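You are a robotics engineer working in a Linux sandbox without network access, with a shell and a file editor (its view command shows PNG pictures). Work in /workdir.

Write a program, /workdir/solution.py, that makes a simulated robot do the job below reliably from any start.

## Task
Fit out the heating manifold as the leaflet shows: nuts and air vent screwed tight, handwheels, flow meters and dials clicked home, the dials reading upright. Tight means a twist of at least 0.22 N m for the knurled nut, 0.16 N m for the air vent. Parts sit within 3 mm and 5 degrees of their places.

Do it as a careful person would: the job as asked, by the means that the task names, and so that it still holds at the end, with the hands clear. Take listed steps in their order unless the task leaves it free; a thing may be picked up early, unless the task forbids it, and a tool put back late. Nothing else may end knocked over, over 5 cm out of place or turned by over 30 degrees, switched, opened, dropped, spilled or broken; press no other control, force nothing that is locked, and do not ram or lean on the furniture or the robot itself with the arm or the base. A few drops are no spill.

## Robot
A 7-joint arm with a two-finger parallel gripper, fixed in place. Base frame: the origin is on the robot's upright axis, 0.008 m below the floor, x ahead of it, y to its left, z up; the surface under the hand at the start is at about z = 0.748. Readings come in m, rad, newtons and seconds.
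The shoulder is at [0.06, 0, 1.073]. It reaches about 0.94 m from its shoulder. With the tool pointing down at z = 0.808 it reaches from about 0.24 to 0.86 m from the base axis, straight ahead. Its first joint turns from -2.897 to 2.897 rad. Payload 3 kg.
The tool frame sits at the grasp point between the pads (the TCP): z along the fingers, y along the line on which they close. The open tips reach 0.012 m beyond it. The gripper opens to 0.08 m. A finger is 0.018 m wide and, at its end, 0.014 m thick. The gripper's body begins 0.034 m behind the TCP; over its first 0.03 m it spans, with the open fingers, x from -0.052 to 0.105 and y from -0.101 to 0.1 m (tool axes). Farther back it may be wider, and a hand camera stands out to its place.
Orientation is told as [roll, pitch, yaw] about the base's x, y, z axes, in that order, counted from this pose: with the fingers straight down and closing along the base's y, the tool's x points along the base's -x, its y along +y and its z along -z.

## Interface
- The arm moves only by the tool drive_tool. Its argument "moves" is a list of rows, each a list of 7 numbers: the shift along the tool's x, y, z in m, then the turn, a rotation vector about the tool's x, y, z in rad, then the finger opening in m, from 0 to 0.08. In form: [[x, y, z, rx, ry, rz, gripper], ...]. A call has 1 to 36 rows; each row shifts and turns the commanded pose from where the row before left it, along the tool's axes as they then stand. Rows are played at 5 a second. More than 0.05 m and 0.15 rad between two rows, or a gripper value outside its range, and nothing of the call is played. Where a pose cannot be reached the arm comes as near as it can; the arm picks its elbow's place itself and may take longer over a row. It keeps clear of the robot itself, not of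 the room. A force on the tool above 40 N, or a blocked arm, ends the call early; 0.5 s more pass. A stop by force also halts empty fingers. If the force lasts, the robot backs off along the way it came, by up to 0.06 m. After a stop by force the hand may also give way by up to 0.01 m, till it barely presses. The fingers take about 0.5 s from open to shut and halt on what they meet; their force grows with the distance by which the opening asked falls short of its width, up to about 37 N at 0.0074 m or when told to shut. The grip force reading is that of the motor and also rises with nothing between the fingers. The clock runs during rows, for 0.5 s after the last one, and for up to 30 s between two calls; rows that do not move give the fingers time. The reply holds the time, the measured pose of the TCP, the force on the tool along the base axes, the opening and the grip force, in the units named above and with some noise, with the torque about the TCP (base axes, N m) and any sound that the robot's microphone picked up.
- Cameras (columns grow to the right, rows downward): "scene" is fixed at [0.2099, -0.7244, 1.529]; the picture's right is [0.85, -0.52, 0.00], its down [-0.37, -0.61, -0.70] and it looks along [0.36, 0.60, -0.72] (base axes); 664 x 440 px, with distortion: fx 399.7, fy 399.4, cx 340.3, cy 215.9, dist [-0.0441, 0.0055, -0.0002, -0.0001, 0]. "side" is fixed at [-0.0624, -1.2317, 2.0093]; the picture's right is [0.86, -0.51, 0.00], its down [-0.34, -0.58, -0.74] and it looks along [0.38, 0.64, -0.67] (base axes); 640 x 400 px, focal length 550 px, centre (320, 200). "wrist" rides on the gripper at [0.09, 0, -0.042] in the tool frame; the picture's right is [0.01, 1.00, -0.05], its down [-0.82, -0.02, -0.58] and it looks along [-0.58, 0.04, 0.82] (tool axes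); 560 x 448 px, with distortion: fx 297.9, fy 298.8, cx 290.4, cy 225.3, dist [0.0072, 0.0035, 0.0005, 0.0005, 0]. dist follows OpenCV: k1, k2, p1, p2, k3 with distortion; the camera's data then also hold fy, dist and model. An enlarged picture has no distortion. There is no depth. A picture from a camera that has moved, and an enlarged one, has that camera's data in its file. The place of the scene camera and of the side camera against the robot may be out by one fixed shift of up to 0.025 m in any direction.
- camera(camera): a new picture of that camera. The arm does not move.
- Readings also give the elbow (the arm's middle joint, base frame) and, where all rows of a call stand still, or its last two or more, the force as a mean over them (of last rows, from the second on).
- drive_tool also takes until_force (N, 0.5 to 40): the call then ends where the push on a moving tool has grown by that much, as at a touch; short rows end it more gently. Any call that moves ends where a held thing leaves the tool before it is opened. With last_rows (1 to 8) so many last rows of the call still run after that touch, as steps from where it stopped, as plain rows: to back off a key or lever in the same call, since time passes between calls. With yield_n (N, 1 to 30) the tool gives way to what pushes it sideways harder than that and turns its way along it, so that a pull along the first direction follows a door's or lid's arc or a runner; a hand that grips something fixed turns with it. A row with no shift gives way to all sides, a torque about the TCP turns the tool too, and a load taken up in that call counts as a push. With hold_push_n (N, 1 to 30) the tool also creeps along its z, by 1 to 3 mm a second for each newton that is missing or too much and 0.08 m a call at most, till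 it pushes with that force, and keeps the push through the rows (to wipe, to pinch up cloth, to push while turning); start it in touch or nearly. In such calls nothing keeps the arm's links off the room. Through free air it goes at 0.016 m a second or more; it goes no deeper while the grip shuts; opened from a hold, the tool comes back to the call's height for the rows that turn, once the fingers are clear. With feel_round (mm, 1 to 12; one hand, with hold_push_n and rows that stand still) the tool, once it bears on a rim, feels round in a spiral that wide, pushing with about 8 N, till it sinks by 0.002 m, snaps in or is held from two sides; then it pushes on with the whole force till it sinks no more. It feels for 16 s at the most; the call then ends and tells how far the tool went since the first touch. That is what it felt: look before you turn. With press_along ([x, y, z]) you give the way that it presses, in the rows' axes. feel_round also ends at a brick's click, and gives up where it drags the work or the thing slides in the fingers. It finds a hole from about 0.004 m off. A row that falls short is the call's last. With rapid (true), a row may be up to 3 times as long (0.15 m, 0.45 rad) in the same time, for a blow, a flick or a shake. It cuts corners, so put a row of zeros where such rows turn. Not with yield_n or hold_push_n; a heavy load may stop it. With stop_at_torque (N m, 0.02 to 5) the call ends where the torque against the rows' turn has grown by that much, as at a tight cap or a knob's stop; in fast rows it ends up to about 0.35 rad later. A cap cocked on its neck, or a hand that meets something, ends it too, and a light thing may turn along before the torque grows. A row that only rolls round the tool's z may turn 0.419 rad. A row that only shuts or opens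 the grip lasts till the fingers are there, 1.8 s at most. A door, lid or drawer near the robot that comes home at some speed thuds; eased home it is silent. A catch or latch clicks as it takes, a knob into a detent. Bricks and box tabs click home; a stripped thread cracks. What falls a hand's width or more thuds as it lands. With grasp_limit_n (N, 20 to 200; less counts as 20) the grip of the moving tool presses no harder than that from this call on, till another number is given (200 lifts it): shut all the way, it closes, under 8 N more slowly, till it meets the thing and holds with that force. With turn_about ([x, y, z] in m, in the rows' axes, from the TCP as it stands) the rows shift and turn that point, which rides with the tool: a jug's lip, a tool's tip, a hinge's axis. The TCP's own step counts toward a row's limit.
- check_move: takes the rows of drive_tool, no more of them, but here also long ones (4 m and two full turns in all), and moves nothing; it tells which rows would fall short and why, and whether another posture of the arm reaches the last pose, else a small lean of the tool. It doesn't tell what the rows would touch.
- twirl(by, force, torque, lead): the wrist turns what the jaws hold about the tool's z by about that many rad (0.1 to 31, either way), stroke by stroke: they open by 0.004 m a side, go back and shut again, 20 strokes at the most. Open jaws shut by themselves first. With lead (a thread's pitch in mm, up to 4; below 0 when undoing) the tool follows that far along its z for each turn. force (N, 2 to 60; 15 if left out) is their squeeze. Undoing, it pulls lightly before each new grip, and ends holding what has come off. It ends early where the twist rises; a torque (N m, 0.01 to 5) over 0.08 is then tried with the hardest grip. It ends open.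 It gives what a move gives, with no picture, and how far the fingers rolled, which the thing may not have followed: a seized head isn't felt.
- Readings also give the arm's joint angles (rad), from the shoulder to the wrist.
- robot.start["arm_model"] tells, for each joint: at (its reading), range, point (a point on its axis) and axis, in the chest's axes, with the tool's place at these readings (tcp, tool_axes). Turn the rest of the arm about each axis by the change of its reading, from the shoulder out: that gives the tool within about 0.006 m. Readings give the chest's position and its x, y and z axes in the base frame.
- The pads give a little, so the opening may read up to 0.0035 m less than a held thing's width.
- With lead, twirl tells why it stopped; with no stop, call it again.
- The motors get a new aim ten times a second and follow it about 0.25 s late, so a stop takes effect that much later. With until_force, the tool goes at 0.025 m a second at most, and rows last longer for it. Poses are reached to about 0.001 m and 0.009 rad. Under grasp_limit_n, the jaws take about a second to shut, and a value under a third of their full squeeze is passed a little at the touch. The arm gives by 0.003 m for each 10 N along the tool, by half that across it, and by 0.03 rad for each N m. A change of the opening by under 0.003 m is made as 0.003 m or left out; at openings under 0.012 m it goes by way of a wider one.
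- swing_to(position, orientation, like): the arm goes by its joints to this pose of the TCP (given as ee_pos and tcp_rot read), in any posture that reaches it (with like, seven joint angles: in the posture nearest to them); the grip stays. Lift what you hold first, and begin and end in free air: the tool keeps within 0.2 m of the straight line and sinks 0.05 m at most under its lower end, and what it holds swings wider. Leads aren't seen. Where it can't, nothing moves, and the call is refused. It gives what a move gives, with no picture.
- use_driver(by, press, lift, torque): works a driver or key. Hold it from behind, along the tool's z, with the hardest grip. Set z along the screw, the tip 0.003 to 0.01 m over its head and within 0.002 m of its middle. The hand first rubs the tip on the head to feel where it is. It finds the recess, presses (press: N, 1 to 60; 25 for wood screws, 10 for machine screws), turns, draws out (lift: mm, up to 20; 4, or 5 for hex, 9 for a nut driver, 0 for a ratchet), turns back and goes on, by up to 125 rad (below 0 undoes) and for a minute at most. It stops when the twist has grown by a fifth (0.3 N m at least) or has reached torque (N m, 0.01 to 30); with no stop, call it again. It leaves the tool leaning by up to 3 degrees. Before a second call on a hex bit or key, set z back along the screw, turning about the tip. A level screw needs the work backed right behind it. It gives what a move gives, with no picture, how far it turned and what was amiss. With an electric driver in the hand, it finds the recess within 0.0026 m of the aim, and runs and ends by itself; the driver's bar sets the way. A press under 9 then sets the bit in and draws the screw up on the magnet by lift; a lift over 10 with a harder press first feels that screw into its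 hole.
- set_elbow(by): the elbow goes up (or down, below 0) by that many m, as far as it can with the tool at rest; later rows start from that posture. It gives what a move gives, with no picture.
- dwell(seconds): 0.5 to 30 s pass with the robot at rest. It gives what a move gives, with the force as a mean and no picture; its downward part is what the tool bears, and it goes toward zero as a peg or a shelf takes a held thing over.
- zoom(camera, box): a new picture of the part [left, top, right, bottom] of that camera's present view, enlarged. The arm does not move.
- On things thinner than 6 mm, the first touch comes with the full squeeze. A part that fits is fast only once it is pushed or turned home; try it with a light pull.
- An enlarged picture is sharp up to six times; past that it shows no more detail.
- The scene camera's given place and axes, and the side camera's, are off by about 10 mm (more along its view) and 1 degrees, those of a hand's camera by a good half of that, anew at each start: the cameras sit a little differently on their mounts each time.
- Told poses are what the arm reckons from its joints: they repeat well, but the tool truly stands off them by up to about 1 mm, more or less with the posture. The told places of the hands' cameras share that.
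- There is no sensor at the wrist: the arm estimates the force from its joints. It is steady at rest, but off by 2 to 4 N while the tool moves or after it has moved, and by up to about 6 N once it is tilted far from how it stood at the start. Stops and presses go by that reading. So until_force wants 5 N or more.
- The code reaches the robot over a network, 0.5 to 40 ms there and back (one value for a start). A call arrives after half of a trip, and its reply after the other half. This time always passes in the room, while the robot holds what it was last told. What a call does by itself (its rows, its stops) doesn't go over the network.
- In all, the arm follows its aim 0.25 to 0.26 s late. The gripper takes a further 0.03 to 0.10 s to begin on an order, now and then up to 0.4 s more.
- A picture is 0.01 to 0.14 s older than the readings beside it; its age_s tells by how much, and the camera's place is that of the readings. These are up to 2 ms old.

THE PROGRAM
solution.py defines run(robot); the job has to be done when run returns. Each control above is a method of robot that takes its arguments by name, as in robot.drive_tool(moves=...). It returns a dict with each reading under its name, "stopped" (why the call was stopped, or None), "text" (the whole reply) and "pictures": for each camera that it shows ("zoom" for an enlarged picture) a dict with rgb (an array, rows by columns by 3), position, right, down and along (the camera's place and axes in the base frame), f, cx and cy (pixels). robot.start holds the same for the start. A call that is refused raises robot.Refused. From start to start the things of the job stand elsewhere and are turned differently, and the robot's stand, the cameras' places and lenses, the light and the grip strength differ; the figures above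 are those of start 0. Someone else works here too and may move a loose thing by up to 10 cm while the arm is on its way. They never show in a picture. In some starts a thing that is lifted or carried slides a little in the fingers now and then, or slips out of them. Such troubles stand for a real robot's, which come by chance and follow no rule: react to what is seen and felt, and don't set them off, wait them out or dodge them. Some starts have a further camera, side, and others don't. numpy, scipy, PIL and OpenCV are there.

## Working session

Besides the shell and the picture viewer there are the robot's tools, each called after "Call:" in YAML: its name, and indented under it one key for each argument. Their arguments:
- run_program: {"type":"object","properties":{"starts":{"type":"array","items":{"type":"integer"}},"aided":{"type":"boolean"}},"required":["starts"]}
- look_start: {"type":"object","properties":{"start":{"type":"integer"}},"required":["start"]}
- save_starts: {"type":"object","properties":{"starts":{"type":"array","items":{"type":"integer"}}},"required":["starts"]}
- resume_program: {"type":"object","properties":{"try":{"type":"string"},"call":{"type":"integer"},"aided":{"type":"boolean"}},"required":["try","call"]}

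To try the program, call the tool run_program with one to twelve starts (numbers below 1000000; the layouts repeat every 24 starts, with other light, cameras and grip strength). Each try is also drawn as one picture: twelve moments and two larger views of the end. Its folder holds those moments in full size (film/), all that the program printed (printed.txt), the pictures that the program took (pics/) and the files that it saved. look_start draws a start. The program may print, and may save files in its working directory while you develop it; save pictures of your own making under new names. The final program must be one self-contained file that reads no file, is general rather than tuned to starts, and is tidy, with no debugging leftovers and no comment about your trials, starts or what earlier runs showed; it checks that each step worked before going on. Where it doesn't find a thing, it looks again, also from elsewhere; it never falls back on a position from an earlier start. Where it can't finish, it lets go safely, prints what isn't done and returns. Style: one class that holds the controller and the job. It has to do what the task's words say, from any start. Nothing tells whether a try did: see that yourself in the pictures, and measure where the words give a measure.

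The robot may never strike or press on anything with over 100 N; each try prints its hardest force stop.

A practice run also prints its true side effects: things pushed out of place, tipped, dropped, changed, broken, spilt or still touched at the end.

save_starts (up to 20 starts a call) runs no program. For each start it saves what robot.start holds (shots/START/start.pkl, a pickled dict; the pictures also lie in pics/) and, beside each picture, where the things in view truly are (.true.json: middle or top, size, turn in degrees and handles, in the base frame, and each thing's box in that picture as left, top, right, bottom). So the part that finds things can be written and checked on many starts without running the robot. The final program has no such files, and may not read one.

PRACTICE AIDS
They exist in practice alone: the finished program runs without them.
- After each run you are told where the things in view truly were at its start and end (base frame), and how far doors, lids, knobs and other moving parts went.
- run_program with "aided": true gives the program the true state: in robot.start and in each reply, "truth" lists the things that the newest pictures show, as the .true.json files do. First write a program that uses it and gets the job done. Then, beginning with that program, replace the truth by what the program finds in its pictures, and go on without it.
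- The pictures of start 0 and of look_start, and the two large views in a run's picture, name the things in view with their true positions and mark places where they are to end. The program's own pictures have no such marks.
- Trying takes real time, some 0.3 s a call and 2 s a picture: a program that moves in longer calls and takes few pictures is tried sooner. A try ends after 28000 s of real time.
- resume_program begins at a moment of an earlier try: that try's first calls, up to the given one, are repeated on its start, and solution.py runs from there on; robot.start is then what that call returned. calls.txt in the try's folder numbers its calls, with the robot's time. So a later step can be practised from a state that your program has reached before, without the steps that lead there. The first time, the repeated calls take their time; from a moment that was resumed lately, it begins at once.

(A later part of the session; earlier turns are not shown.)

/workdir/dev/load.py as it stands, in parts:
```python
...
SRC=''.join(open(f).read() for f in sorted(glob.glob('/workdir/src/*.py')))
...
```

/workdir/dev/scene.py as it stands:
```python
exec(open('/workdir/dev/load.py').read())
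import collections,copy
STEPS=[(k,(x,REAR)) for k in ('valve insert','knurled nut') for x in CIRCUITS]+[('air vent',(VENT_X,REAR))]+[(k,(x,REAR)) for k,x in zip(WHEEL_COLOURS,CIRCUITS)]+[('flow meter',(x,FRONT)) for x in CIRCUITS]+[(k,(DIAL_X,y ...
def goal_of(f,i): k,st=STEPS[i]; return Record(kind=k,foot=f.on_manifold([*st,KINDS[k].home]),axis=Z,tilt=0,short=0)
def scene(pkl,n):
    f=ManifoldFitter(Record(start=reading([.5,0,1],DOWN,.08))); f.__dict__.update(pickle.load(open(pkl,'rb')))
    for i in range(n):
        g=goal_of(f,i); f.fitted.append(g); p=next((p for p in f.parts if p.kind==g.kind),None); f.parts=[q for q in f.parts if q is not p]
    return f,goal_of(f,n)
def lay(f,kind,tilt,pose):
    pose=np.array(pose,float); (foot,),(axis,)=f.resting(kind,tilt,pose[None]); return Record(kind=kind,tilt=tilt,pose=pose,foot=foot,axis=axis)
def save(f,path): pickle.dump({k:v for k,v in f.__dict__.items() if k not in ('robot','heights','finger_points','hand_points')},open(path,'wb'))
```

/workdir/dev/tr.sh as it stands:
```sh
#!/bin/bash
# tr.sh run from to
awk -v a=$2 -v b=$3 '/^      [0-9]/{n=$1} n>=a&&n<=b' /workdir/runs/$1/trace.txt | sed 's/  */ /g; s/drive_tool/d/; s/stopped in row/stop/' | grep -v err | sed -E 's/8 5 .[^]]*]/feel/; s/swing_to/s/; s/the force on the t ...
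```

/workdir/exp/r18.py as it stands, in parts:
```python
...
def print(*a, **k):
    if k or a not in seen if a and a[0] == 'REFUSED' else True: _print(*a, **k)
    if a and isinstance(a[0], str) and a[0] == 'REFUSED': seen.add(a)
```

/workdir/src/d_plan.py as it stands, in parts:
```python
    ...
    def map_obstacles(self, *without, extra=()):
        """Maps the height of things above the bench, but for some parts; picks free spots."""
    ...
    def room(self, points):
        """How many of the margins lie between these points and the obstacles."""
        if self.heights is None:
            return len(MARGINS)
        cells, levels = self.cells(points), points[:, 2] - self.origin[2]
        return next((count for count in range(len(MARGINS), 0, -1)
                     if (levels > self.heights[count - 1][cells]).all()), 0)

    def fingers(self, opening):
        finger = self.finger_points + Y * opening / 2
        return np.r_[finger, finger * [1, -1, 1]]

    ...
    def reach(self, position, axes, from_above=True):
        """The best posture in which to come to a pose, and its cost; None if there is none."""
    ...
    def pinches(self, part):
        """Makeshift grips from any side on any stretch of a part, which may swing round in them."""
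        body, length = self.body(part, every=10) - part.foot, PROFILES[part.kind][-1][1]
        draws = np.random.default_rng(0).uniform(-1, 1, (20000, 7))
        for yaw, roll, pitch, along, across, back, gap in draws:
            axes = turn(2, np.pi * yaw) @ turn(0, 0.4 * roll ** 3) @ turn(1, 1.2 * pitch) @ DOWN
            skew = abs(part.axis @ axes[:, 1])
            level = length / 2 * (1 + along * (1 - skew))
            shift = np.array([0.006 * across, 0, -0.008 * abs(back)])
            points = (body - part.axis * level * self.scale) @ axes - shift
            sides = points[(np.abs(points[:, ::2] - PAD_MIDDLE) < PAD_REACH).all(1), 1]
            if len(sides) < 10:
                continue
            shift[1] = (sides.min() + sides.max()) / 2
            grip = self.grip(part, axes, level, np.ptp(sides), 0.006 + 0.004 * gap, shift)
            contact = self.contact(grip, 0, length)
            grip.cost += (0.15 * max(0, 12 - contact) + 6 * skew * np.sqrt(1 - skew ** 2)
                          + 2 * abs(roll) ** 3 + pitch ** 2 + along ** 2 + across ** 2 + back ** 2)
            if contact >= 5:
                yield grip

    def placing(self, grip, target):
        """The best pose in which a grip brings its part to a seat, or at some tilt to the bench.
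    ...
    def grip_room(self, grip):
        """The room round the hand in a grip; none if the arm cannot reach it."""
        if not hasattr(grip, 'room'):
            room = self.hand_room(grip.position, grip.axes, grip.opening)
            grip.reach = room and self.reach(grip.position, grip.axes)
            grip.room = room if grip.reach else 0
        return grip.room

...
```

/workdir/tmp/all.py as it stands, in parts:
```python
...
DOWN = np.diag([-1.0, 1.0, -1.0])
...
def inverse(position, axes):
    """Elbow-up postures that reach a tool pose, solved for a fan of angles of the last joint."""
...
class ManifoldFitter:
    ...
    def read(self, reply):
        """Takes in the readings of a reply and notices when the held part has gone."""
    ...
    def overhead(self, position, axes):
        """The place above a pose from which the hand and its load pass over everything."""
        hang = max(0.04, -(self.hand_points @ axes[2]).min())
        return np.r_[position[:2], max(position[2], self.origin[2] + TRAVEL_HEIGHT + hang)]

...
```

Call:
run_program:
  starts: [60,61,62,63,64,65,66,67,68,69,70,71]

```text
start 60: the program ran to its end; ended at 1123 s after 387 calls; force stops 0; side effects: none; picture: runs/050_start60/film.png
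truly, at the start (base frame, m): valve insert middle [0.753, 0.272, 0.761], turned 83.0 degrees; valve insert middle [0.756, 0.132, 0.761], turned -42.0 degrees; valve insert middle [0.725, 0.499, 0.761], turned -5.0 degrees; knurled nut middle [0.473, -0.06, 0.746], turned -167.0 degrees; knurled nut middle [0.579, 0.354, 0.746], turned -163.0 degrees; knurled nut middle [0.495, 0.273, 0.746], turned 141.0 degrees; blue handwheel middle [0.585, -0.303, 0.749], turned -97.0 degrees; green handwheel middle [0.431, 0.299, 0.749], turned -96.0 degrees; yellow handwheel middle [0.482, -0.161, 0.749], turned -93.0 degrees; flow meter middle [0.864, -0.315, 0.75], turned 12.0 degrees; flow meter middle [0.723, -0.14, 0.75], turned 76.0 degrees; flow meter middle [0.734, -0.016, 0.75], turned 45.0 degrees; pressure gauge middle [0.495, 0.176, 0.758], turned 26.0 degrees; dial thermometer middle [0.72, 0.074, 0.758], turned -160.0 degrees; air vent middle [0.474, -0.231, 0.754], turned 105.0 degrees; valve block middle [0.678, 0.389, 0.763], turned -54.0 degrees
truly, at the end (base frame, m): valve insert middle [0.656, 0.104, 0.819], turned 89.0 degrees; valve insert middle [0.653, 0.046, 0.819], turned -37.0 degrees; valve insert middle [0.65, -0.011, 0.819], turned 135.0 degrees; knurled nut middle [0.65, -0.011, 0.811], turned -98.0 degrees; knurled nut middle [0.656, 0.104, 0.811], turned -104.0 degrees; knurled nut middle [0.653, 0.047, 0.811], turned -93.0 degrees; blue handwheel middle [0.656, 0.104, 0.841], turned 145.0 degrees; green handwheel middle [0.653, 0.047, 0.841], turned 162.0 degrees; yellow handwheel middle [0.65, -0.011, 0.841], turned -127.0 degrees; flow meter middle [0.574, -0.007, 0.824], turned -89.0 degrees; flow meter middle [0.576, 0.05, 0.824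], turned -89.0 degrees; flow meter middle [0.579, 0.108, 0.824], turned 134.0 degrees; pressure gauge middle [0.659, 0.164, 0.816], turned -93.0 degrees; dial thermometer middle [0.582, 0.167, 0.816], turned -92.0 degrees; air vent middle [0.647, -0.07, 0.823], turned 105.0 degrees; valve block middle [0.678, 0.389, 0.763], turned -54.0 degrees
|V|V|V|K|K|K|As|B|Gs|Y|F|Fs|Fs|P|Tsf fitted 15 t 1123 real 1228 cpu 109 yaw -93.1

start 61: the program ran to its end; ended at 1188 s after 381 calls; force stops 0; side effects: none; picture: runs/050_start61/film.png
truly, at the start (base frame, m): valve insert middle [0.559, 0.276, 0.77], turned -36.0 degrees; valve insert middle [0.833, 0.309, 0.77], turned -94.0 degrees; valve insert middle [0.632, 0.399, 0.77], turned -141.0 degrees; knurled nut middle [0.604, 0.531, 0.756], turned 25.0 degrees; knurled nut middle [0.507, 0.243, 0.756], turned 98.0 degrees; knurled nut middle [0.608, -0.239, 0.756], turned -9.0 degrees; blue handwheel middle [0.552, -0.273, 0.759], turned -99.0 degrees; green handwheel middle [0.62, -0.192, 0.759], turned -110.0 degrees; yellow handwheel middle [0.435, 0.377, 0.759], turned -79.0 degrees; flow meter middle [0.819, -0.293, 0.76], turned -32.0 degrees; flow meter middle [0.541, -0.212, 0.759], turned -134.0 degrees; flow meter middle [0.685, -0.383, 0.76], turned -43.0 degrees; pressure gauge middle [0.793, 0.24, 0.768], turned 60.0 degrees; dial thermometer middle [0.507, -0.098, 0.768], turned 99.0 degrees; air vent middle [0.812, -0.149, 0.764], turned 128.0 degrees; valve block middle [0.732, 0.366, 0.757], turned -93.0 degrees
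truly, at the end (base frame, m): valve insert middle [0.689, 0.075, 0.829], turned -32.0 degrees; valve insert middle [0.691, 0.017, 0.829], turned -80.0 degrees; valve insert middle [0.688, 0.133, 0.829], turned -97.0 degrees; knurled nut middle [0.689, 0.075, 0.821], turned 7.0 degrees; knurled nut middle [0.688, 0.133, 0.821], turned 72.0 degrees; knurled nut middle [0.691, 0.017, 0.821], turned 11.0 degrees; blue handwheel middle [0.688, 0.133, 0.851], turned -94.0 degrees; green handwheel middle [0.689, 0.075, 0.851], turned -156.0 degrees; yellow handwheel middle [0.691, 0.017, 0.851], turned -79.0 degrees; flow meter middle [0.612, 0.073, 0.834], turned -67.0 degrees; flow meter middle [0.611, 0.13, 0.834], turned 118.0 degrees; flow meter middle [0.614, 0.015, 0.834], turned -81.0 degrees; pressure gauge middle [0.686, 0.192, 0.826], turned -89.0 degrees; dial thermometer middle [0.609, 0.19, 0.826], turned -88.0 degrees; air vent middle [0.693, -0.042, 0.833], turned 42.0 degrees; valve block middle [0.732, 0.366, 0.757], turned -93.0 degrees
|V|V|Vf|K+|K-+|K|Ass|B|G|Yf|F|Fs|F|P|T fitted 15 t 1188 real 1352 cpu 105 yaw -88.4

start 62: the program ran to its end; ended at 1179 s after 410 calls; force stops 0; side effects: none; picture: runs/050_start62/film.png
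truly, at the start (base frame, m): valve insert middle [0.812, 0.175, 0.758], turned 52.0 degrees; valve insert middle [0.472, 0.079, 0.758], turned 27.0 degrees; valve insert middle [0.621, 0.328, 0.758], turned 78.0 degrees; knurled nut middle [0.8, 0.326, 0.741], turned -73.0 degrees; knurled nut middle [0.411, 0.167, 0.741], turned 179.0 degrees; knurled nut middle [0.74, 0.069, 0.741], turned -144.0 degrees; blue handwheel middle [0.413, -0.374, 0.745], turned -98.0 degrees; green handwheel middle [0.562, -0.352, 0.745], turned -95.0 degrees; yellow handwheel middle [0.51, -0.376, 0.745], turned -83.0 degrees; flow meter middle [0.472, -0.595, 0.745], turned 112.0 degrees; flow meter middle [0.336, -0.45, 0.745], turned 161.0 degrees; flow meter middle [0.762, -0.379, 0.745], turned -11.0 degrees; pressure gauge middle [0.679, -0.052, 0.754], turned 35.0 degrees; dial thermometer middle [0.673, -0.163, 0.754], turned -144.0 degrees; air vent middle [0.653, -0.607, 0.75], turned 164.0 degrees; valve block middle [0.645, 0.204, 0.743], turned -46.0 degrees
truly, at the end (base frame, m): valve insert middle [0.626, -0.121, 0.823], turned 71.0 degrees; valve insert middle [0.622, -0.186, 0.823], turned 33.0 degrees; valve insert middle [0.63, -0.057, 0.823], turned 128.0 degrees; knurled nut middle [0.622, -0.186, 0.815], turned -35.0 degrees; knurled nut middle [0.63, -0.056, 0.815], turned 62.0 degrees; knurled nut middle [0.626, -0.121, 0.815], turned 111.0 degrees; blue handwheel middle [0.63, -0.056, 0.848], turned -59.0 degrees; green handwheel middle [0.626, -0.121, 0.848], turned 151.0 degrees; yellow handwheel middle [0.622, -0.186, 0.848], turned 8.0 degrees; flow meter middle [0.54, -0.116, 0.829], turned -124.0 degrees; flow meter middle [0.543, -0.051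, 0.829], turned -112.0 degrees; flow meter middle [0.536, -0.181, 0.829], turned -154.0 degrees; pressure gauge middle [0.633, 0.011, 0.82], turned -93.0 degrees; dial thermometer middle [0.547, 0.016, 0.82], turned -93.0 degrees; air vent middle [0.619, -0.253, 0.828], turned -20.0 degrees; valve block middle [0.645, 0.204, 0.743], turned -46.0 degrees
REFUSED swing_to it found no way there; nothing moved
|V|V|V|K|K|Ks|Ass|B|Gf|Y|F|F|Fs|Ps|Ts fitted 15 t 1179 real 1217 cpu 104 yaw -93.3

start 63: the program ran to its end; ended at 1389 s after 448 calls; force stops 1, the hardest at 40 N; side effects: none; picture: runs/050_start63/film.png
truly, at the start (base frame, m): valve insert middle [0.478, 0.158, 0.767], turned 98.0 degrees; valve insert middle [0.813, 0.426, 0.767], turned -27.0 degrees; valve insert middle [0.54, 0.366, 0.767], turned 177.0 degrees; knurled nut middle [0.734, 0.193, 0.752], turned -108.0 degrees; knurled nut middle [0.435, 0.253, 0.752], turned 85.0 degrees; knurled nut middle [0.495, 0.326, 0.752], turned -46.0 degrees; blue handwheel middle [0.505, -0.263, 0.756], turned -59.0 degrees; green handwheel middle [0.646, -0.187, 0.756], turned -41.0 degrees; yellow handwheel middle [0.62, -0.305, 0.756], turned -87.0 degrees; flow meter middle [0.768, -0.163, 0.756], turned 157.0 degrees; flow meter middle [0.74, -0.089, 0.756], turned -123.0 degrees; flow meter middle [0.761, -0.266, 0.756], turned 156.0 degrees; pressure gauge middle [0.754, 0.298, 0.764], turned -155.0 degrees; dial thermometer middle [0.456, -0.198, 0.764], turned -46.0 degrees; air vent middle [0.496, -0.459, 0.76], turned -43.0 degrees; valve block middle [0.643, 0.333, 0.754], turned -112.0 degrees
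truly, at the end (base frame, m): valve insert middle [0.664, 0.013, 0.822], turned 88.0 degrees; valve insert middle [0.669, -0.042, 0.822], turned 125.0 degrees; valve insert middle [0.66, 0.068, 0.822], turned 177.0 degrees; knurled nut middle [0.669, -0.042, 0.815], turned 28.0 degrees; knurled nut middle [0.664, 0.013, 0.815], turned -174.0 degrees; knurled nut middle [0.66, 0.068, 0.815], turned 116.0 degrees; blue handwheel middle [0.66, 0.068, 0.844], turned -43.0 degrees; green handwheel middle [0.664, 0.013, 0.844], turned 71.0 degrees; yellow handwheel middle [0.669, -0.042, 0.844], turned -155.0 degrees; flow meter middle [0.591, 0.007, 0.827], turned -149.0 degrees; flow meter middle [0.595, -0.048, 0.827], turned -101.0 degrees; flow meter middle [0.586, 0.062, 0.827], turned 115.0 degrees; pressure gauge middle [0.655, 0.125, 0.82], turned -86.0 degrees; dial thermometer middle [0.582, 0.12, 0.82], turned -86.0 degrees; air vent middle [0.673, -0.099, 0.826], turned 156.0 degrees; valve block middle [0.643, 0.333, 0.754], turned -112.0 degrees
survey 46 2 {'pre': 1}
trouble 158 the pressure gauge is not where it was thought to be
survey 178 2 {'pre': 1}
trouble 182 the pressure gauge is not where it was thought to be
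|Vf|V|V|K|K|K+|As|B|Gsf|Y|Fsf|Fs|Fs|P|Tf fitted 15 t 1389 real 1460 cpu 156 yaw -85.7

start 64: the program ran to its end; ended at 1149 s after 377 calls; force stops 0; side effects: none; picture: runs/050_start64/film.png
truly, at the start (base frame, m): valve insert middle [0.567, 0.358, 0.76], turned -96.0 degrees; valve insert middle [0.797, 0.418, 0.76], turned 50.0 degrees; valve insert middle [0.736, 0.534, 0.76], turned 49.0 degrees; knurled nut middle [0.736, 0.424, 0.744], turned -19.0 degrees; knurled nut middle [0.462, 0.478, 0.744], turned -33.0 degrees; knurled nut middle [0.453, 0.375, 0.744], turned -8.0 degrees; blue handwheel middle [0.443, -0.052, 0.748], turned -79.0 degrees; green handwheel middle [0.462, -0.169, 0.748], turned -66.0 degrees; yellow handwheel middle [0.529, -0.157, 0.748], turned -88.0 degrees; flow meter middle [0.566, -0.39, 0.748], turned -29.0 degrees; flow meter middle [0.738, 0.013, 0.748], turned 96.0 degrees; flow meter middle [0.784, -0.111, 0.748], turned 144.0 degrees; pressure gauge middle [0.707, 0.324, 0.757], turned 4.0 degrees; dial thermometer middle [0.728, 0.19, 0.757], turned 44.0 degrees; air vent middle [0.546, -0.281, 0.753], turned 178.0 degrees; valve block middle [0.659, 0.448, 0.746], turned -85.0 degrees
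truly, at the end (base frame, m): valve insert middle [0.659, 0.119, 0.826], turned -34.0 degrees; valve insert middle [0.655, 0.183, 0.826], turned -146.0 degrees; valve insert middle [0.663, 0.054, 0.826], turned -180.0 degrees; knurled nut middle [0.663, 0.054, 0.818], turned -85.0 degrees; knurled nut middle [0.655, 0.183, 0.818], turned -120.0 degrees; knurled nut middle [0.659, 0.118, 0.818], turned -73.0 degrees; blue handwheel middle [0.655, 0.183, 0.851], turned -107.0 degrees; green handwheel middle [0.659, 0.118, 0.851], turned -100.0 degrees; yellow handwheel middle [0.663, 0.054, 0.851], turned -66.0 degrees; flow meter middle [0.573, 0.113, 0.832], turned -123.0 degrees; flow meter middle [0.569, 0.178, 0.832], turned 157.0 degrees; flow meter middle [0.577, 0.048, 0.832], turned -128.0 degrees; pressure gauge middle [0.651, 0.25, 0.823], turned -86.0 degrees; dial thermometer middle [0.564, 0.245, 0.824], turned -84.0 degrees; air vent middle [0.667, -0.013, 0.831], turned -101.0 degrees; valve block middle [0.659, 0.448, 0.746], turned -85.0 degrees
|V|V|V|K|K|K|Ass|B|G|Yf|F|Ff|Fs|P|Tsf fitted 15 t 1149 real 1199 cpu 97 yaw -86.4

start 65: the program ran to its end; ended at 1379 s after 441 calls; force stops 0; side effects: none; picture: runs/050_start65/film.png
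truly, at the start (base frame, m): valve insert middle [0.677, 0.395, 0.77], turned -93.0 degrees; valve insert middle [0.798, 0.202, 0.77], turned -29.0 degrees; valve insert middle [0.748, -0.001, 0.77], turned 50.0 degrees; knurled nut middle [0.831, 0.088, 0.755], turned -176.0 degrees; knurled nut middle [0.595, 0.236, 0.755], turned -98.0 degrees; knurled nut middle [0.477, 0.182, 0.755], turned 90.0 degrees; blue handwheel middle [0.422, -0.483, 0.759], turned -85.0 degrees; green handwheel middle [0.449, -0.272, 0.759], turned -88.0 degrees; yellow handwheel middle [0.521, -0.354, 0.759], turned -109.0 degrees; flow meter middle [0.719, -0.312, 0.759], turned 118.0 degrees; flow meter middle [0.734, -0.403, 0.759], turned 80.0 degrees; flow meter middle [0.549, -0.646, 0.759], turned -24.0 degrees; pressure gauge middle [0.718, -0.079, 0.767], turned 175.0 degrees; dial thermometer middle [0.704, -0.233, 0.767], turned -122.0 degrees; air vent middle [0.661, -0.566, 0.763], turned 152.0 degrees; meter block middle [0.613, -0.397, 0.772], turned -93.0 degrees
truly, at the end (base frame, m): valve insert middle [0.621, -0.103, 0.827], turned -86.0 degrees; valve insert middle [0.621, -0.046, 0.827], turned -23.0 degrees; valve insert middle [0.62, -0.159, 0.827], turned 33.0 degrees; knurled nut middle [0.62, -0.159, 0.819], turned 19.0 degrees; knurled nut middle [0.621, -0.046, 0.819], turned 161.0 degrees; knurled nut middle [0.621, -0.103, 0.819], turned 166.0 degrees; blue handwheel middle [0.621, -0.046, 0.849], turned -23.0 degrees; green handwheel middle [0.621, -0.103, 0.849], turned -122.0 degrees; yellow handwheel middle [0.62, -0.159, 0.849], turned -29.0 degrees; flow meter middle [0.545, -0.158, 0.832], turned -130.0 degrees; flow meter middle [0.545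, -0.102, 0.832], turned -109.0 degrees; flow meter middle [0.546, -0.045, 0.832], turned 156.0 degrees; pressure gauge middle [0.622, 0.012, 0.824], turned -91.0 degrees; dial thermometer middle [0.547, 0.013, 0.824], turned -91.0 degrees; air vent middle [0.619, -0.218, 0.831], turned -55.0 degrees; valve block middle [0.681, 0.175, 0.757], turned -117.0 degrees
|V|V|V|K|K--|Ks|Ass|Bf|G|Y|F|Fs|Fs|Ps|Ts fitted 15 t 1379 real 1509 cpu 110 yaw -90.8

start 66: the program ran to its end; ended at 1418 s after 461 calls; force stops 0; side effects: none; picture: runs/050_start66/film.png
truly, at the start (base frame, m): valve insert middle [0.48, 0.197, 0.755], turned 145.0 degrees; valve insert middle [0.672, 0.168, 0.755], turned 30.0 degrees; valve insert middle [0.737, 0.112, 0.755], turned 2.0 degrees; knurled nut middle [0.802, 0.339, 0.74], turned -166.0 degrees; knurled nut middle [0.334, 0.063, 0.74], turned -151.0 degrees; knurled nut middle [0.714, 0.245, 0.74], turned -8.0 degrees; blue handwheel middle [0.445, -0.307, 0.744], turned -85.0 degrees; green handwheel middle [0.519, -0.221, 0.744], turned -72.0 degrees; yellow handwheel middle [0.567, -0.302, 0.744], turned -75.0 degrees; flow meter middle [0.82, -0.325, 0.744], turned -19.0 degrees; flow meter middle [0.717, -0.042, 0.744], turned -144.0 degrees; flow meter middle [0.714, -0.39, 0.744], turned 140.0 degrees; pressure gauge middle [0.463, 0.319, 0.752], turned 64.0 degrees; dial thermometer middle [0.46, -0.381, 0.752], turned 17.0 degrees; air vent middle [0.543, -0.489, 0.749], turned 19.0 degrees; valve block middle [0.609, 0.322, 0.742], turned -95.0 degrees
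truly, at the end (base frame, m): valve insert middle [0.626, 0.062, 0.815], turned 162.0 degrees; valve insert middle [0.624, 0.003, 0.815], turned 28.0 degrees; valve insert middle [0.623, -0.056, 0.815], turned 29.0 degrees; knurled nut middle [0.623, -0.057, 0.808], turned -83.0 degrees; knurled nut middle [0.625, 0.003, 0.808], turned 89.0 degrees; knurled nut middle [0.626, 0.062, 0.808], turned -64.0 degrees; blue handwheel middle [0.626, 0.062, 0.838], turned -46.0 degrees; green handwheel middle [0.625, 0.003, 0.838], turned 164.0 degrees; yellow handwheel middle [0.623, -0.057, 0.838], turned 15.0 degrees; flow meter middle [0.545, 0.005, 0.82], turned -130.0 degrees; flow meter middle [0.544, -0.055, 0.82], turned -133.0 degrees; flow meter middle [0.547, 0.064, 0.82], turned 108.0 degrees; pressure gauge middle [0.627, 0.124, 0.813], turned -91.0 degrees; dial thermometer middle [0.548, 0.125, 0.813], turned -91.0 degrees; air vent middle [0.622, -0.118, 0.82], turned 35.0 degrees; valve block middle [0.609, 0.322, 0.742], turned -95.0 degrees
trouble 350 the arm found no free way
|V|V|V|K-+|Ks|Ks-|As|B|G|Y|Fs|Fs|Fs|P|T fitted 15 t 1418 real 1534 cpu 119 yaw -91.4

start 67: the program ran to its end; ended at 1132 s after 385 calls; force stops 0; side effects: none; picture: runs/050_start67/film.png
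truly, at the start (base frame, m): valve insert middle [0.863, 0.35, 0.758], turned 86.0 degrees; valve insert middle [0.662, 0.415, 0.758], turned 159.0 degrees; valve insert middle [0.511, 0.211, 0.758], turned -90.0 degrees; knurled nut middle [0.484, -0.172, 0.742], turned 162.0 degrees; knurled nut middle [0.815, 0.261, 0.742], turned 10.0 degrees; knurled nut middle [0.62, 0.312, 0.742], turned -30.0 degrees; blue handwheel middle [0.536, -0.193, 0.746], turned -77.0 degrees; green handwheel middle [0.429, 0.174, 0.746], turned -98.0 degrees; yellow handwheel middle [0.618, -0.345, 0.746], turned -115.0 degrees; flow meter middle [0.751, 0.002, 0.746], turned 20.0 degrees; flow meter middle [0.501, -0.281, 0.746], turned 179.0 degrees; flow meter middle [0.843, -0.303, 0.746], turned -31.0 degrees; pressure gauge middle [0.775, 0.174, 0.755], turned -98.0 degrees; dial thermometer middle [0.764, 0.064, 0.755], turned 26.0 degrees; air vent middle [0.739, -0.457, 0.751], turned -98.0 degrees; meter block middle [0.72, -0.218, 0.744], turned -118.0 degrees
truly, at the end (base frame, m): valve insert middle [0.692, -0.023, 0.822], turned -119.0 degrees; valve insert middle [0.694, 0.04, 0.822], turned 164.0 degrees; valve insert middle [0.696, 0.103, 0.822], turned -85.0 degrees; knurled nut middle [0.694, 0.039, 0.814], turned -176.0 degrees; knurled nut middle [0.692, -0.024, 0.814], turned -46.0 degrees; knurled nut middle [0.696, 0.102, 0.813], turned -44.0 degrees; blue handwheel middle [0.696, 0.102, 0.846], turned -94.0 degrees; green handwheel middle [0.694, 0.039, 0.846], turned -121.0 degrees; yellow handwheel middle [0.692, -0.024, 0.846], turned -36.0 degrees; flow meter middle [0.612, 0.105, 0.827], turned -65.0 degrees; flow meter middle [0.61, 0.042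, 0.827], turned -133.0 degrees; flow meter middle [0.608, -0.021, 0.827], turned -172.0 degrees; pressure gauge middle [0.698, 0.167, 0.819], turned -92.0 degrees; dial thermometer middle [0.614, 0.17, 0.819], turned -91.0 degrees; air vent middle [0.69, -0.089, 0.826], turned 112.0 degrees; valve block middle [0.747, 0.343, 0.744], turned -94.0 degrees
|Vs|V|V|K+|K|K|As|B|G|Y|F|F|Fs|P|Ts fitted 15 t 1132 real 1243 cpu 114 yaw -91.5

start 68: the program ran to its end; ended at 1199 s after 423 calls; force stops 0; side effects: none; picture: runs/050_start68/film.png
truly, at the start (base frame, m): valve insert middle [0.437, 0.445, 0.754], turned -90.0 degrees; valve insert middle [0.489, 0.353, 0.754], turned 105.0 degrees; valve insert middle [0.592, 0.49, 0.754], turned -2.0 degrees; knurled nut middle [0.455, 0.256, 0.739], turned -82.0 degrees; knurled nut middle [0.72, 0.366, 0.739], turned 25.0 degrees; knurled nut middle [0.766, 0.308, 0.739], turned 55.0 degrees; blue handwheel middle [0.835, -0.226, 0.742], turned -82.0 degrees; green handwheel middle [0.447, -0.261, 0.742], turned -84.0 degrees; yellow handwheel middle [0.593, -0.162, 0.742], turned -74.0 degrees; flow meter middle [0.855, -0.099, 0.743], turned -111.0 degrees; flow meter middle [0.583, -0.43, 0.743], turned -152.0 degrees; flow meter middle [0.466, -0.363, 0.743], turned -35.0 degrees; pressure gauge middle [0.709, 0.449, 0.747], turned 95.0 degrees; dial thermometer middle [0.472, -0.148, 0.751], turned -152.0 degrees; air vent middle [0.471, -0.023, 0.747], turned -153.0 degrees; meter block middle [0.647, -0.231, 0.74], turned -142.0 degrees
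truly, at the end (base frame, m): valve insert middle [0.637, 0.126, 0.813], turned -96.0 degrees; valve insert middle [0.638, 0.067, 0.813], turned 108.0 degrees; valve insert middle [0.637, 0.185, 0.813], turned 6.0 degrees; knurled nut middle [0.637, 0.185, 0.805], turned -145.0 degrees; knurled nut middle [0.638, 0.067, 0.806], turned -69.0 degrees; knurled nut middle [0.637, 0.126, 0.806], turned -8.0 degrees; blue handwheel middle [0.637, 0.185, 0.836], turned -64.0 degrees; green handwheel middle [0.637, 0.126, 0.836], turned -71.0 degrees; yellow handwheel middle [0.638, 0.067, 0.836], turned -74.0 degrees; flow meter middle [0.559, 0.066, 0.818], turned -86.0 degrees; flow meter middle [0.558, 0.184, 0.818], turned 154.0 degrees; flow meter middle [0.559, 0.125, 0.818], turned 103.0 degrees; pressure gauge middle [0.637, 0.245, 0.81], turned -90.0 degrees; dial thermometer middle [0.558, 0.245, 0.81], turned -89.0 degrees; air vent middle [0.638, 0.006, 0.818], turned -24.0 degrees; valve block middle [0.661, 0.431, 0.74], turned -90.0 degrees
|V|V|V|K+|K|K|Ass|Bsf|G|Y|F|F|Fs|Ps|T fitted 15 t 1199 real 1323 cpu 98 yaw -89.7

start 69: the program ran to its end; ended at 1191 s after 423 calls; force stops 0; side effects: none; picture: runs/050_start69/film.png
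truly, at the start (base frame, m): valve insert middle [0.78, 0.136, 0.755], turned -83.0 degrees; valve insert middle [0.782, 0.074, 0.755], turned -30.0 degrees; valve insert middle [0.821, 0.301, 0.755], turned -148.0 degrees; knurled nut middle [0.656, 0.486, 0.739], turned 36.0 degrees; knurled nut middle [0.525, 0.05, 0.739], turned -136.0 degrees; knurled nut middle [0.638, 0.197, 0.739], turned -14.0 degrees; blue handwheel middle [0.462, -0.338, 0.742], turned -117.0 degrees; green handwheel middle [0.61, -0.311, 0.742], turned -117.0 degrees; yellow handwheel middle [0.56, -0.245, 0.742], turned -108.0 degrees; flow meter middle [0.799, -0.397, 0.743], turned -83.0 degrees; flow meter middle [0.608, -0.492, 0.743], turned 101.0 degrees; flow meter middle [0.763, -0.073, 0.743], turned -4.0 degrees; pressure gauge middle [0.605, 0.33, 0.752], turned -120.0 degrees; dial thermometer middle [0.742, 0.01, 0.752], turned 67.0 degrees; air vent middle [0.483, -0.236, 0.748], turned 41.0 degrees
truly, at the end (base frame, m): valve insert middle [0.689, -0.032, 0.819], turned -77.0 degrees; valve insert middle [0.685, -0.095, 0.819], turned 145.0 degrees; valve insert middle [0.693, 0.032, 0.819], turned 26.0 degrees; knurled nut middle [0.693, 0.032, 0.811], turned 76.0 degrees; knurled nut middle [0.685, -0.096, 0.811], turned -104.0 degrees; knurled nut middle [0.689, -0.032, 0.811], turned -51.0 degrees; blue handwheel middle [0.693, 0.032, 0.844], turned 125.0 degrees; green handwheel middle [0.689, -0.032, 0.844], turned -93.0 degrees; yellow handwheel middle [0.685, -0.096, 0.844], turned -125.0 degrees; flow meter middle [0.6, -0.09, 0.825], turned 162.0 degrees; flow meter middle [0.604, -0.027, 0.825], turned -131.0 degrees; flow meter middle [0.608, 0.037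, 0.825], turned 45.0 degrees; pressure gauge middle [0.697, 0.098, 0.816], turned -93.0 degrees; dial thermometer middle [0.612, 0.103, 0.816], turned -93.0 degrees; air vent middle [0.681, -0.161, 0.824], turned 67.0 degrees; valve block middle [0.746, 0.314, 0.74], turned -106.0 degrees
trouble 366 the thermometer is not where it was thought to be
|V|V|Vs|K|Ks|Ks|As|B|G|Y|F|F|Fs|P|Ts fitted 15 t 1191 real 1319 cpu 136 yaw -93.4

start 70: the program ran to its end; ended at 1059 s after 362 calls; force stops 0; side effects: none; picture: runs/050_start70/film.png
truly, at the start (base frame, m): valve insert middle [0.875, 0.271, 0.754], turned 18.0 degrees; valve insert middle [0.568, 0.396, 0.754], turned -75.0 degrees; valve insert middle [0.738, 0.12, 0.754], turned 138.0 degrees; knurled nut middle [0.449, 0.284, 0.739], turned -66.0 degrees; knurled nut middle [0.802, -0.007, 0.739], turned -150.0 degrees; knurled nut middle [0.604, 0.307, 0.739], turned -62.0 degrees; blue handwheel middle [0.587, -0.34, 0.743], turned -81.0 degrees; green handwheel middle [0.647, -0.203, 0.743], turned -91.0 degrees; yellow handwheel middle [0.668, -0.335, 0.743], turned -45.0 degrees; flow meter middle [0.578, -0.264, 0.743], turned -143.0 degrees; flow meter middle [0.494, -0.295, 0.743], turned 117.0 degrees; flow meter middle [0.714, -0.52, 0.743], turned -127.0 degrees; pressure gauge middle [0.797, 0.152, 0.751], turned 150.0 degrees; dial thermometer middle [0.843, -0.263, 0.751], turned -139.0 degrees; air vent middle [0.471, -0.212, 0.747], turned 115.0 degrees
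truly, at the end (base frame, m): valve insert middle [0.697, -0.055, 0.811], turned -176.0 degrees; valve insert middle [0.688, 0.059, 0.811], turned -47.0 degrees; valve insert middle [0.693, 0.002, 0.811], turned 133.0 degrees; knurled nut middle [0.693, 0.002, 0.804], turned -113.0 degrees; knurled nut middle [0.697, -0.055, 0.804], turned 8.0 degrees; knurled nut middle [0.688, 0.059, 0.804], turned -120.0 degrees; blue handwheel middle [0.688, 0.059, 0.833], turned -75.0 degrees; green handwheel middle [0.693, 0.002, 0.833], turned 168.0 degrees; yellow handwheel middle [0.697, -0.055, 0.833], turned -46.0 degrees; flow meter middle [0.621, -0.061, 0.816], turned -147.0 degrees; flow meter middle [0.617, -0.004, 0.816], turned -114.0 degrees; flow meter middle [0.612, 0.053, 0.816], turned 114.0 degrees; pressure gauge middle [0.684, 0.118, 0.809], turned -86.0 degrees; dial thermometer middle [0.608, 0.112, 0.809], turned -85.0 degrees; air vent middle [0.702, -0.114, 0.816], turned 144.0 degrees; valve block middle [0.755, 0.282, 0.741], turned -126.0 degrees
|V|V|V|K|K|K|As|B|G|Y|Ff|F|F|Pf|Tsf fitted 15 t 1059 real 1118 cpu 83 yaw -85.8

start 71: the program ran to its end; ended at 1220 s after 443 calls; force stops 0; side effects: none; picture: runs/050_start71/film.png
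truly, at the start (base frame, m): valve insert middle [0.553, 0.174, 0.771], turned -46.0 degrees; valve insert middle [0.719, 0.094, 0.771], turned -148.0 degrees; valve insert middle [0.544, 0.235, 0.771], turned 88.0 degrees; knurled nut middle [0.76, 0.288, 0.756], turned 174.0 degrees; knurled nut middle [0.493, -0.511, 0.756], turned 64.0 degrees; knurled nut middle [0.765, 0.16, 0.756], turned -101.0 degrees; blue handwheel middle [0.589, -0.337, 0.76], turned -33.0 degrees; green handwheel middle [0.533, -0.245, 0.76], turned -91.0 degrees; yellow handwheel middle [0.485, 0.027, 0.76], turned -92.0 degrees; flow meter middle [0.788, -0.446, 0.76], turned -79.0 degrees; flow meter middle [0.769, -0.061, 0.76], turned 63.0 degrees; flow meter middle [0.778, -0.374, 0.76], turned -163.0 degrees; pressure gauge middle [0.573, 0.327, 0.768], turned 149.0 degrees; dial thermometer middle [0.892, -0.221, 0.768], turned -32.0 degrees; air vent middle [0.506, -0.33, 0.765], turned -152.0 degrees
truly, at the end (base frame, m): valve insert middle [0.667, 0.017, 0.831], turned -16.0 degrees; valve insert middle [0.669, -0.101, 0.831], turned -150.0 degrees; valve insert middle [0.668, -0.042, 0.831], turned 104.0 degrees; knurled nut middle [0.667, 0.018, 0.823], turned -101.0 degrees; knurled nut middle [0.668, -0.042, 0.823], turned 48.0 degrees; knurled nut middle [0.669, -0.101, 0.823], turned -16.0 degrees; blue handwheel middle [0.667, 0.018, 0.854], turned -117.0 degrees; green handwheel middle [0.668, -0.042, 0.854], turned -138.0 degrees; yellow handwheel middle [0.669, -0.101, 0.854], turned -115.0 degrees; flow meter middle [0.589, -0.043, 0.836], turned -108.0 degrees; flow meter middle [0.59, -0.103, 0.836], turned -128.0 degrees; flow meter middle [0.588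, 0.016, 0.836], turned 123.0 degrees; pressure gauge middle [0.666, 0.079, 0.828], turned -90.0 degrees; dial thermometer middle [0.892, -0.221, 0.768], turned -32.0 degrees; air vent middle [0.67, -0.163, 0.836], turned 59.0 degrees; meter block middle [0.721, -0.317, 0.758], turned -131.0 degrees
trouble 202 the fingers did not close on the green handwheel
trouble 309 the flow meter is not where it was thought to be
trouble 385 no thermometer was found that the fingers can get at
trouble 404 no thermometer was found that the fingers can get at
trouble 423 no thermometer was found that the fingers can get at
trouble 443 no thermometer was found that the fingers can get at
Stopped because no thermometer was found that the fingers can get at. Not fitted: thermometer.
|V|V|V|K|K|K|As|B|G|Y|F|Fs|Fs|P|T fitted 14 t 1220 real 1372 cpu 201 yaw -89.5
```

```bash
cd /workdir && dev/tr.sh 050_start71 380 406 170 | grep -v 'camera' | head -40; cat > tmp/t1.py <<'E'
exec(open('/workdir/dev/scene.py').read())
f,_=scene('runs/050_start71/end.pkl',0); goal=goal_of(f,14)
print([(p.kind,p.tilt,p.foot) for p in f.parts]); p=f.parts[0]
print('leaflet',np.int32(f.fixtures[-1]*1000).tolist(),f.scale,f.origin); print([np.int32(b[:4]*1000).tolist() for b in f.blocks])
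for name in ('grips','pinches'):
  f.map_obstacles(*[p][:name=='grips']); C=collections.Counter()
  for g in getattr(f,name)(p):
    fr=f.room(g.position+f.fingers(g.opening)@g.axes.T); hr=f.room(g.position-.003*Z+f.hand_points@g.axes.T)
    ik=len(inverse(g.position,g.axes))>0
    if not(fr and hr): C['blocked',ik,bool(fr),bool(hr)]+=1; continue
    ik2=len(inverse(f.overhead(g.position,g.axes),g.axes))>0; r=bool(f.reach(g.position,g.axes))
    C['free',ik,ik2,r, r and bool(f.placing(g,Record(foot=None,tilt=None,short=0)))]+=1
  print(name,C)
E
python tmp/t1.py
```

```text
 380 1094.0 zoom wrist [184, 127, 344, 255] >
 381 1094.9 s [0.13, 0.34, -0.0, 1.96, 0.0, 0.84, -0.76] 0.02 > [666.1 78.7 943.3] F [-2.4, -2.8, -0.4] Mz -0.09 o 0.0555 0.1 
 382 1096.0 d 2 [0. 0. 0. 0. 0. 0.] > [666.1 78.6 943.4] F [-2.4, -2.7, -0.4] Mz -0.09 o 0.0 19.1 
 383 1097.5 d 5 [ 0. 0. 64.1 0. 0. 0. ] > [666.4 78.8 879.8] F [-1.2, -0.4, -1.2] Mz -0.01 o 0.0 19.5 
 384 1103.8 d 34 [ 0. 0. 40. 0. 0. 0.] 28 > [666.3 78.9 860.3] F [-3.6, -1.9, 3.8] Mz -0.03 o 0.0 19.8 stop 29: touch
 385 1105.5 d 6 [ 0. 0.5 -83.5 0. 0. 0. ] > [666. 78.9 943.2] F [-0.2, -0.8, -1.4] Mz -0.1 o 0.0 19.6 
STEP 14 thermometer (-122, -40) after call 385 t 1105.5
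 TROUBLE no thermometer was found that the fingers can get at [-122.3 39.3 196.6]
 386 1112.9 s [0.6, -0.14, -0.8, 2.46, -0.05, 0.09, -3.25] 0.01 > [ 628.9 -112.2 1078.7] F [-1.8, -3.5, -0.2] Mz 0.15 o 0.0 19.6 
 387 1114.2 d 2 [0. 0. 0. 0. 0. 0.] > [ 628.9 -112.2 1078.7] F [-1.8, -3.4, -0.3] Mz 0.16 o 0.0794 0.1 
 389 1116.3 s [0.71, -0.02, -0.42, 2.33, -0.81, 0.12, -2.25] 0.03 > [ 626. 218. 1079.] F [-2.4, -3.1, -0.5] Mz 0.1 o 0.0794 0.1 
 390 1117.2 d 2 [0. 0. 0. 0. 0. 0.] > [ 626. 217.5 1078.8] F [-2.3, -3.3, -0.3] Mz 0.11 o 0.0794 0.1 
 392 1118.8 s [0.45, -0.49, -0.0, 2.75, -0.44, 0.32, -2.52] 0.02 > [ 465.6 205.3 1078.3] F [-2.5, -2.8, -0.8] Mz 0.14 o 0.0794 0.0 
 393 1119.7 d 2 [0. 0. 0. 0. 0. 0.] > [ 466. 205.7 1078.6] F [-2.1, -2.5, -0.4] Mz 0.13 o 0.0794 0.1 
 395 1121.4 s [-0.08, -0.71, -0.27, 2.91, -0.15, 0.33, -3.23] 0.06 > [ 448.9 -114.1 1079. ] F [-1.3, -2.4, 0.9] Mz 0.03 o 0.0794 0.1 
 396 1122.3 d 2 [0. 0. 0. 0. 0. 0.] > [ 448.9 -113.8 1078.8] F [-1.5, -1.7, -0.7] Mz -0.03 o 0.0794 0.0 
 398 1129.7 s [-0.1, -0.01, -0.77, 2.19, 0.72, 0.65, 1.82] 0.14 > [ 471.7 -433.7 1078.6] F [-2.5, -2.7, 0.5] Mz 0.08 o 0.0794 0.0 
 399 1130.6 d 2 [0. 0. 0. 0. 0. 0.] > [ 471.7 -433.6 1078.8] F [-2.5, -2.7, 0.5] Mz 0.08 o 0.0794 0.2 
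 401 1134.8 s [-0.96, 0.29, 0.22, 2.05, 0.09, 0.46, -0.71] 0.05 > [ 546.1 -439.6 985. ] F [-2.0, -2.1, -0.5] Mz 0.11 o 0.0794 0.0 
 402 1138.8 s [-1.68, 0.58, 1.08, 1.91, -0.54, 0.27, -3.23] 0.04 > [ 631.9 -441.9 1078.9] F [-0.7, -1.9, 0.1] Mz -0.02 o 0.0794 0.0 
 403 1139.8 d 2 [0. 0. 0. 0. 0. 0.] > [ 631.8 -442. 1078.7] F [-0.2, -2.0, 0.2] Mz -0.02 o 0.0794 0.0 
 survey the 11s
 TROUBLE no thermometer was found that the fingers can get at [404.2 -0. 333.7]
 405 1156.3 s [-0.83, 0.23, 0.55, 2.2, -0.33, 0.18, -3.12] 0.02 > [ 685.1 -161.3 1009.4] F [-2.1, -2.1, -0.1] Mz 0.07 o 0.0794 0.0 
 406 1158.5 s [0.04, -0.13, -0.0, 2.5, -0.09, 0.08, -3.04] 0.03 > [ 627.1 27.9 1078.9] F [-2.6, -2.2, -0.2] Mz -0.03 o 0.0794 0.0 
[('thermometer', 0, array([ 0.89, -0.22,  0.75]))]
leaflet [[806, 240, 750], [849, -196, 750], [1015, -180, 1023], [973, 256, 1023], [806, 240, 748], [1007, 259, 748], [1050, -177, 748], [849, -196, 748]] 0.0009886277399032604 [ 0.63 -0.04  0.75]
[[[673, -407, 766], [803, -258, 766], [766, -226, 766], [636, -375, 766]], [[628, 236, 766], [764, 380, 766], [728, 414, 766], [592, 271, 766]]]
grips Counter({('blocked', False, False, False): 784, ('blocked', False, True, False): 256, ('blocked', True, False, False): 176, ('free', False, False, False, False): 64, ('blocked', False, False, True): 40, ('blocked', True, False, True): 24})
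pinches Counter({('blocked', False, False, False): 13044, ('blocked', True, False, False): 3542, ('blocked', False, True, False): 1823, ('blocked', False, False, True): 703, ('free', False, False, False, False): 541, ('blocked', True, False, True): 326, ('blocked', True, True, False): 10, ('free', False, True, False, False): 1})
```

View /workdir/runs/050_start71/film.png

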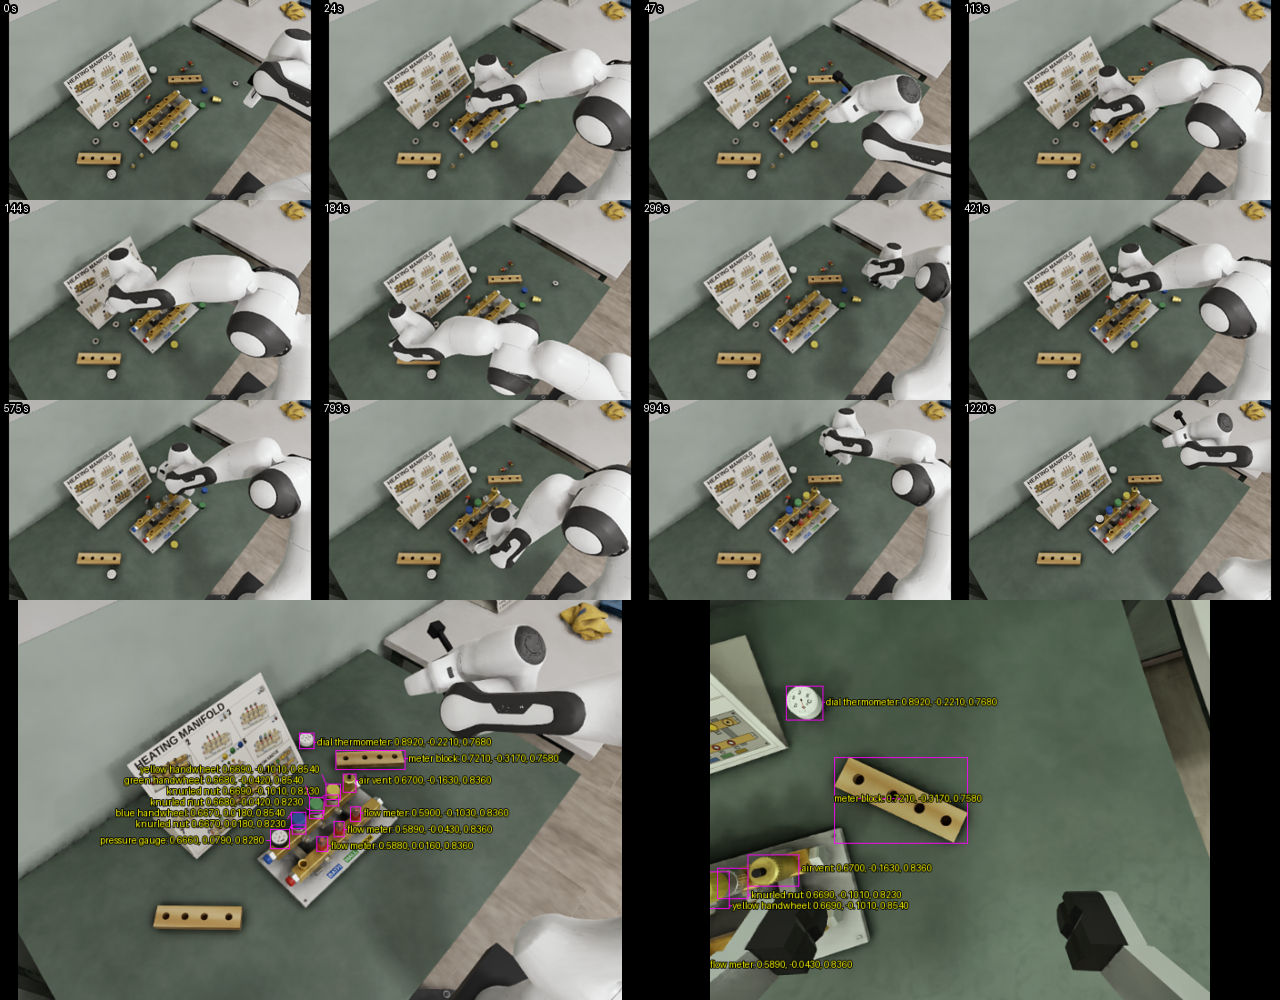

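```bash
cd /workdir && cat > tmp/t1.py <<'E'
exec(open('/workdir/dev/scene.py').read())
exec(SRC.replace('0.4 * roll ** 3','0.7 * roll').replace('(20000, 7)','(150000, 7)'))
f,_=scene('runs/050_start71/end.pkl',0); goal=goal_of(f,14); p=f.parts[0]
f.map_obstacles()
for g in f.pinches(p):
    if f.grip_room(g): print(g.room,np.degrees(Rotation.from_matrix(g.axes@DOWN).as_euler('ZXY')),'%.0f %.0f %.0f'%(g.level,g.width*1000,g.opening*1000),g.foot*1000,'%.1f'%g.cost)
E
python tmp/t1.py | sort -r | awk 'NR<=25; END{print NR}'; ls runs/050_start71/pics | tail -4
```

```text
3 [ 73.89 -30.69 -11.37] 29 43 61 [ 4.25 15.06 32.88] 6.2
3 [ 69.1  -25.64 -22.2 ] 30 44 62 [ 9.09 12.74 30.85] 5.4
3 [ 66.08 -23.33 -28.31] 30 44 56 [10.17 11.72 31.98] 5.8
2 [ 88.08 -21.37  -4.04] 30 44 59 [ 6.54 11.08 30.88] 4.8
2 [ 80.12 -25.2   -3.9 ] 29 44 61 [ 4.12 13.01 33.74] 5.6
2 [ 77.06 -21.08 -10.22] 28 44 57 [ 6.37 10.89 32.19] 4.6
2 [ 74.94 -22.35 -11.65] 27 44 63 [ 3.6  11.41 29.41] 4.0
2 [ 69.16 -18.62 -14.52] 32 44 54 [ 3.23  9.32 35.54] 5.1
2 [ 67.52 -22.69 -16.24] 26 44 57 [ 3.16 11.34 29.81] 5.0
2 [ 64.72 -18.61 -21.17] 28 44 58 [ 6.95  9.42 29.06] 4.0
1 [-106.59   28.94   25.07] 29 42 60 [-12.71 -14.01  31.11] 6.3
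1 [ 94.6  -22.94  -2.76] 31 44 61 [ 2.28 11.54 29.13] 4.4
12
483_wrist.json
483_wrist.png
488_wrist.json
488_wrist.png
```

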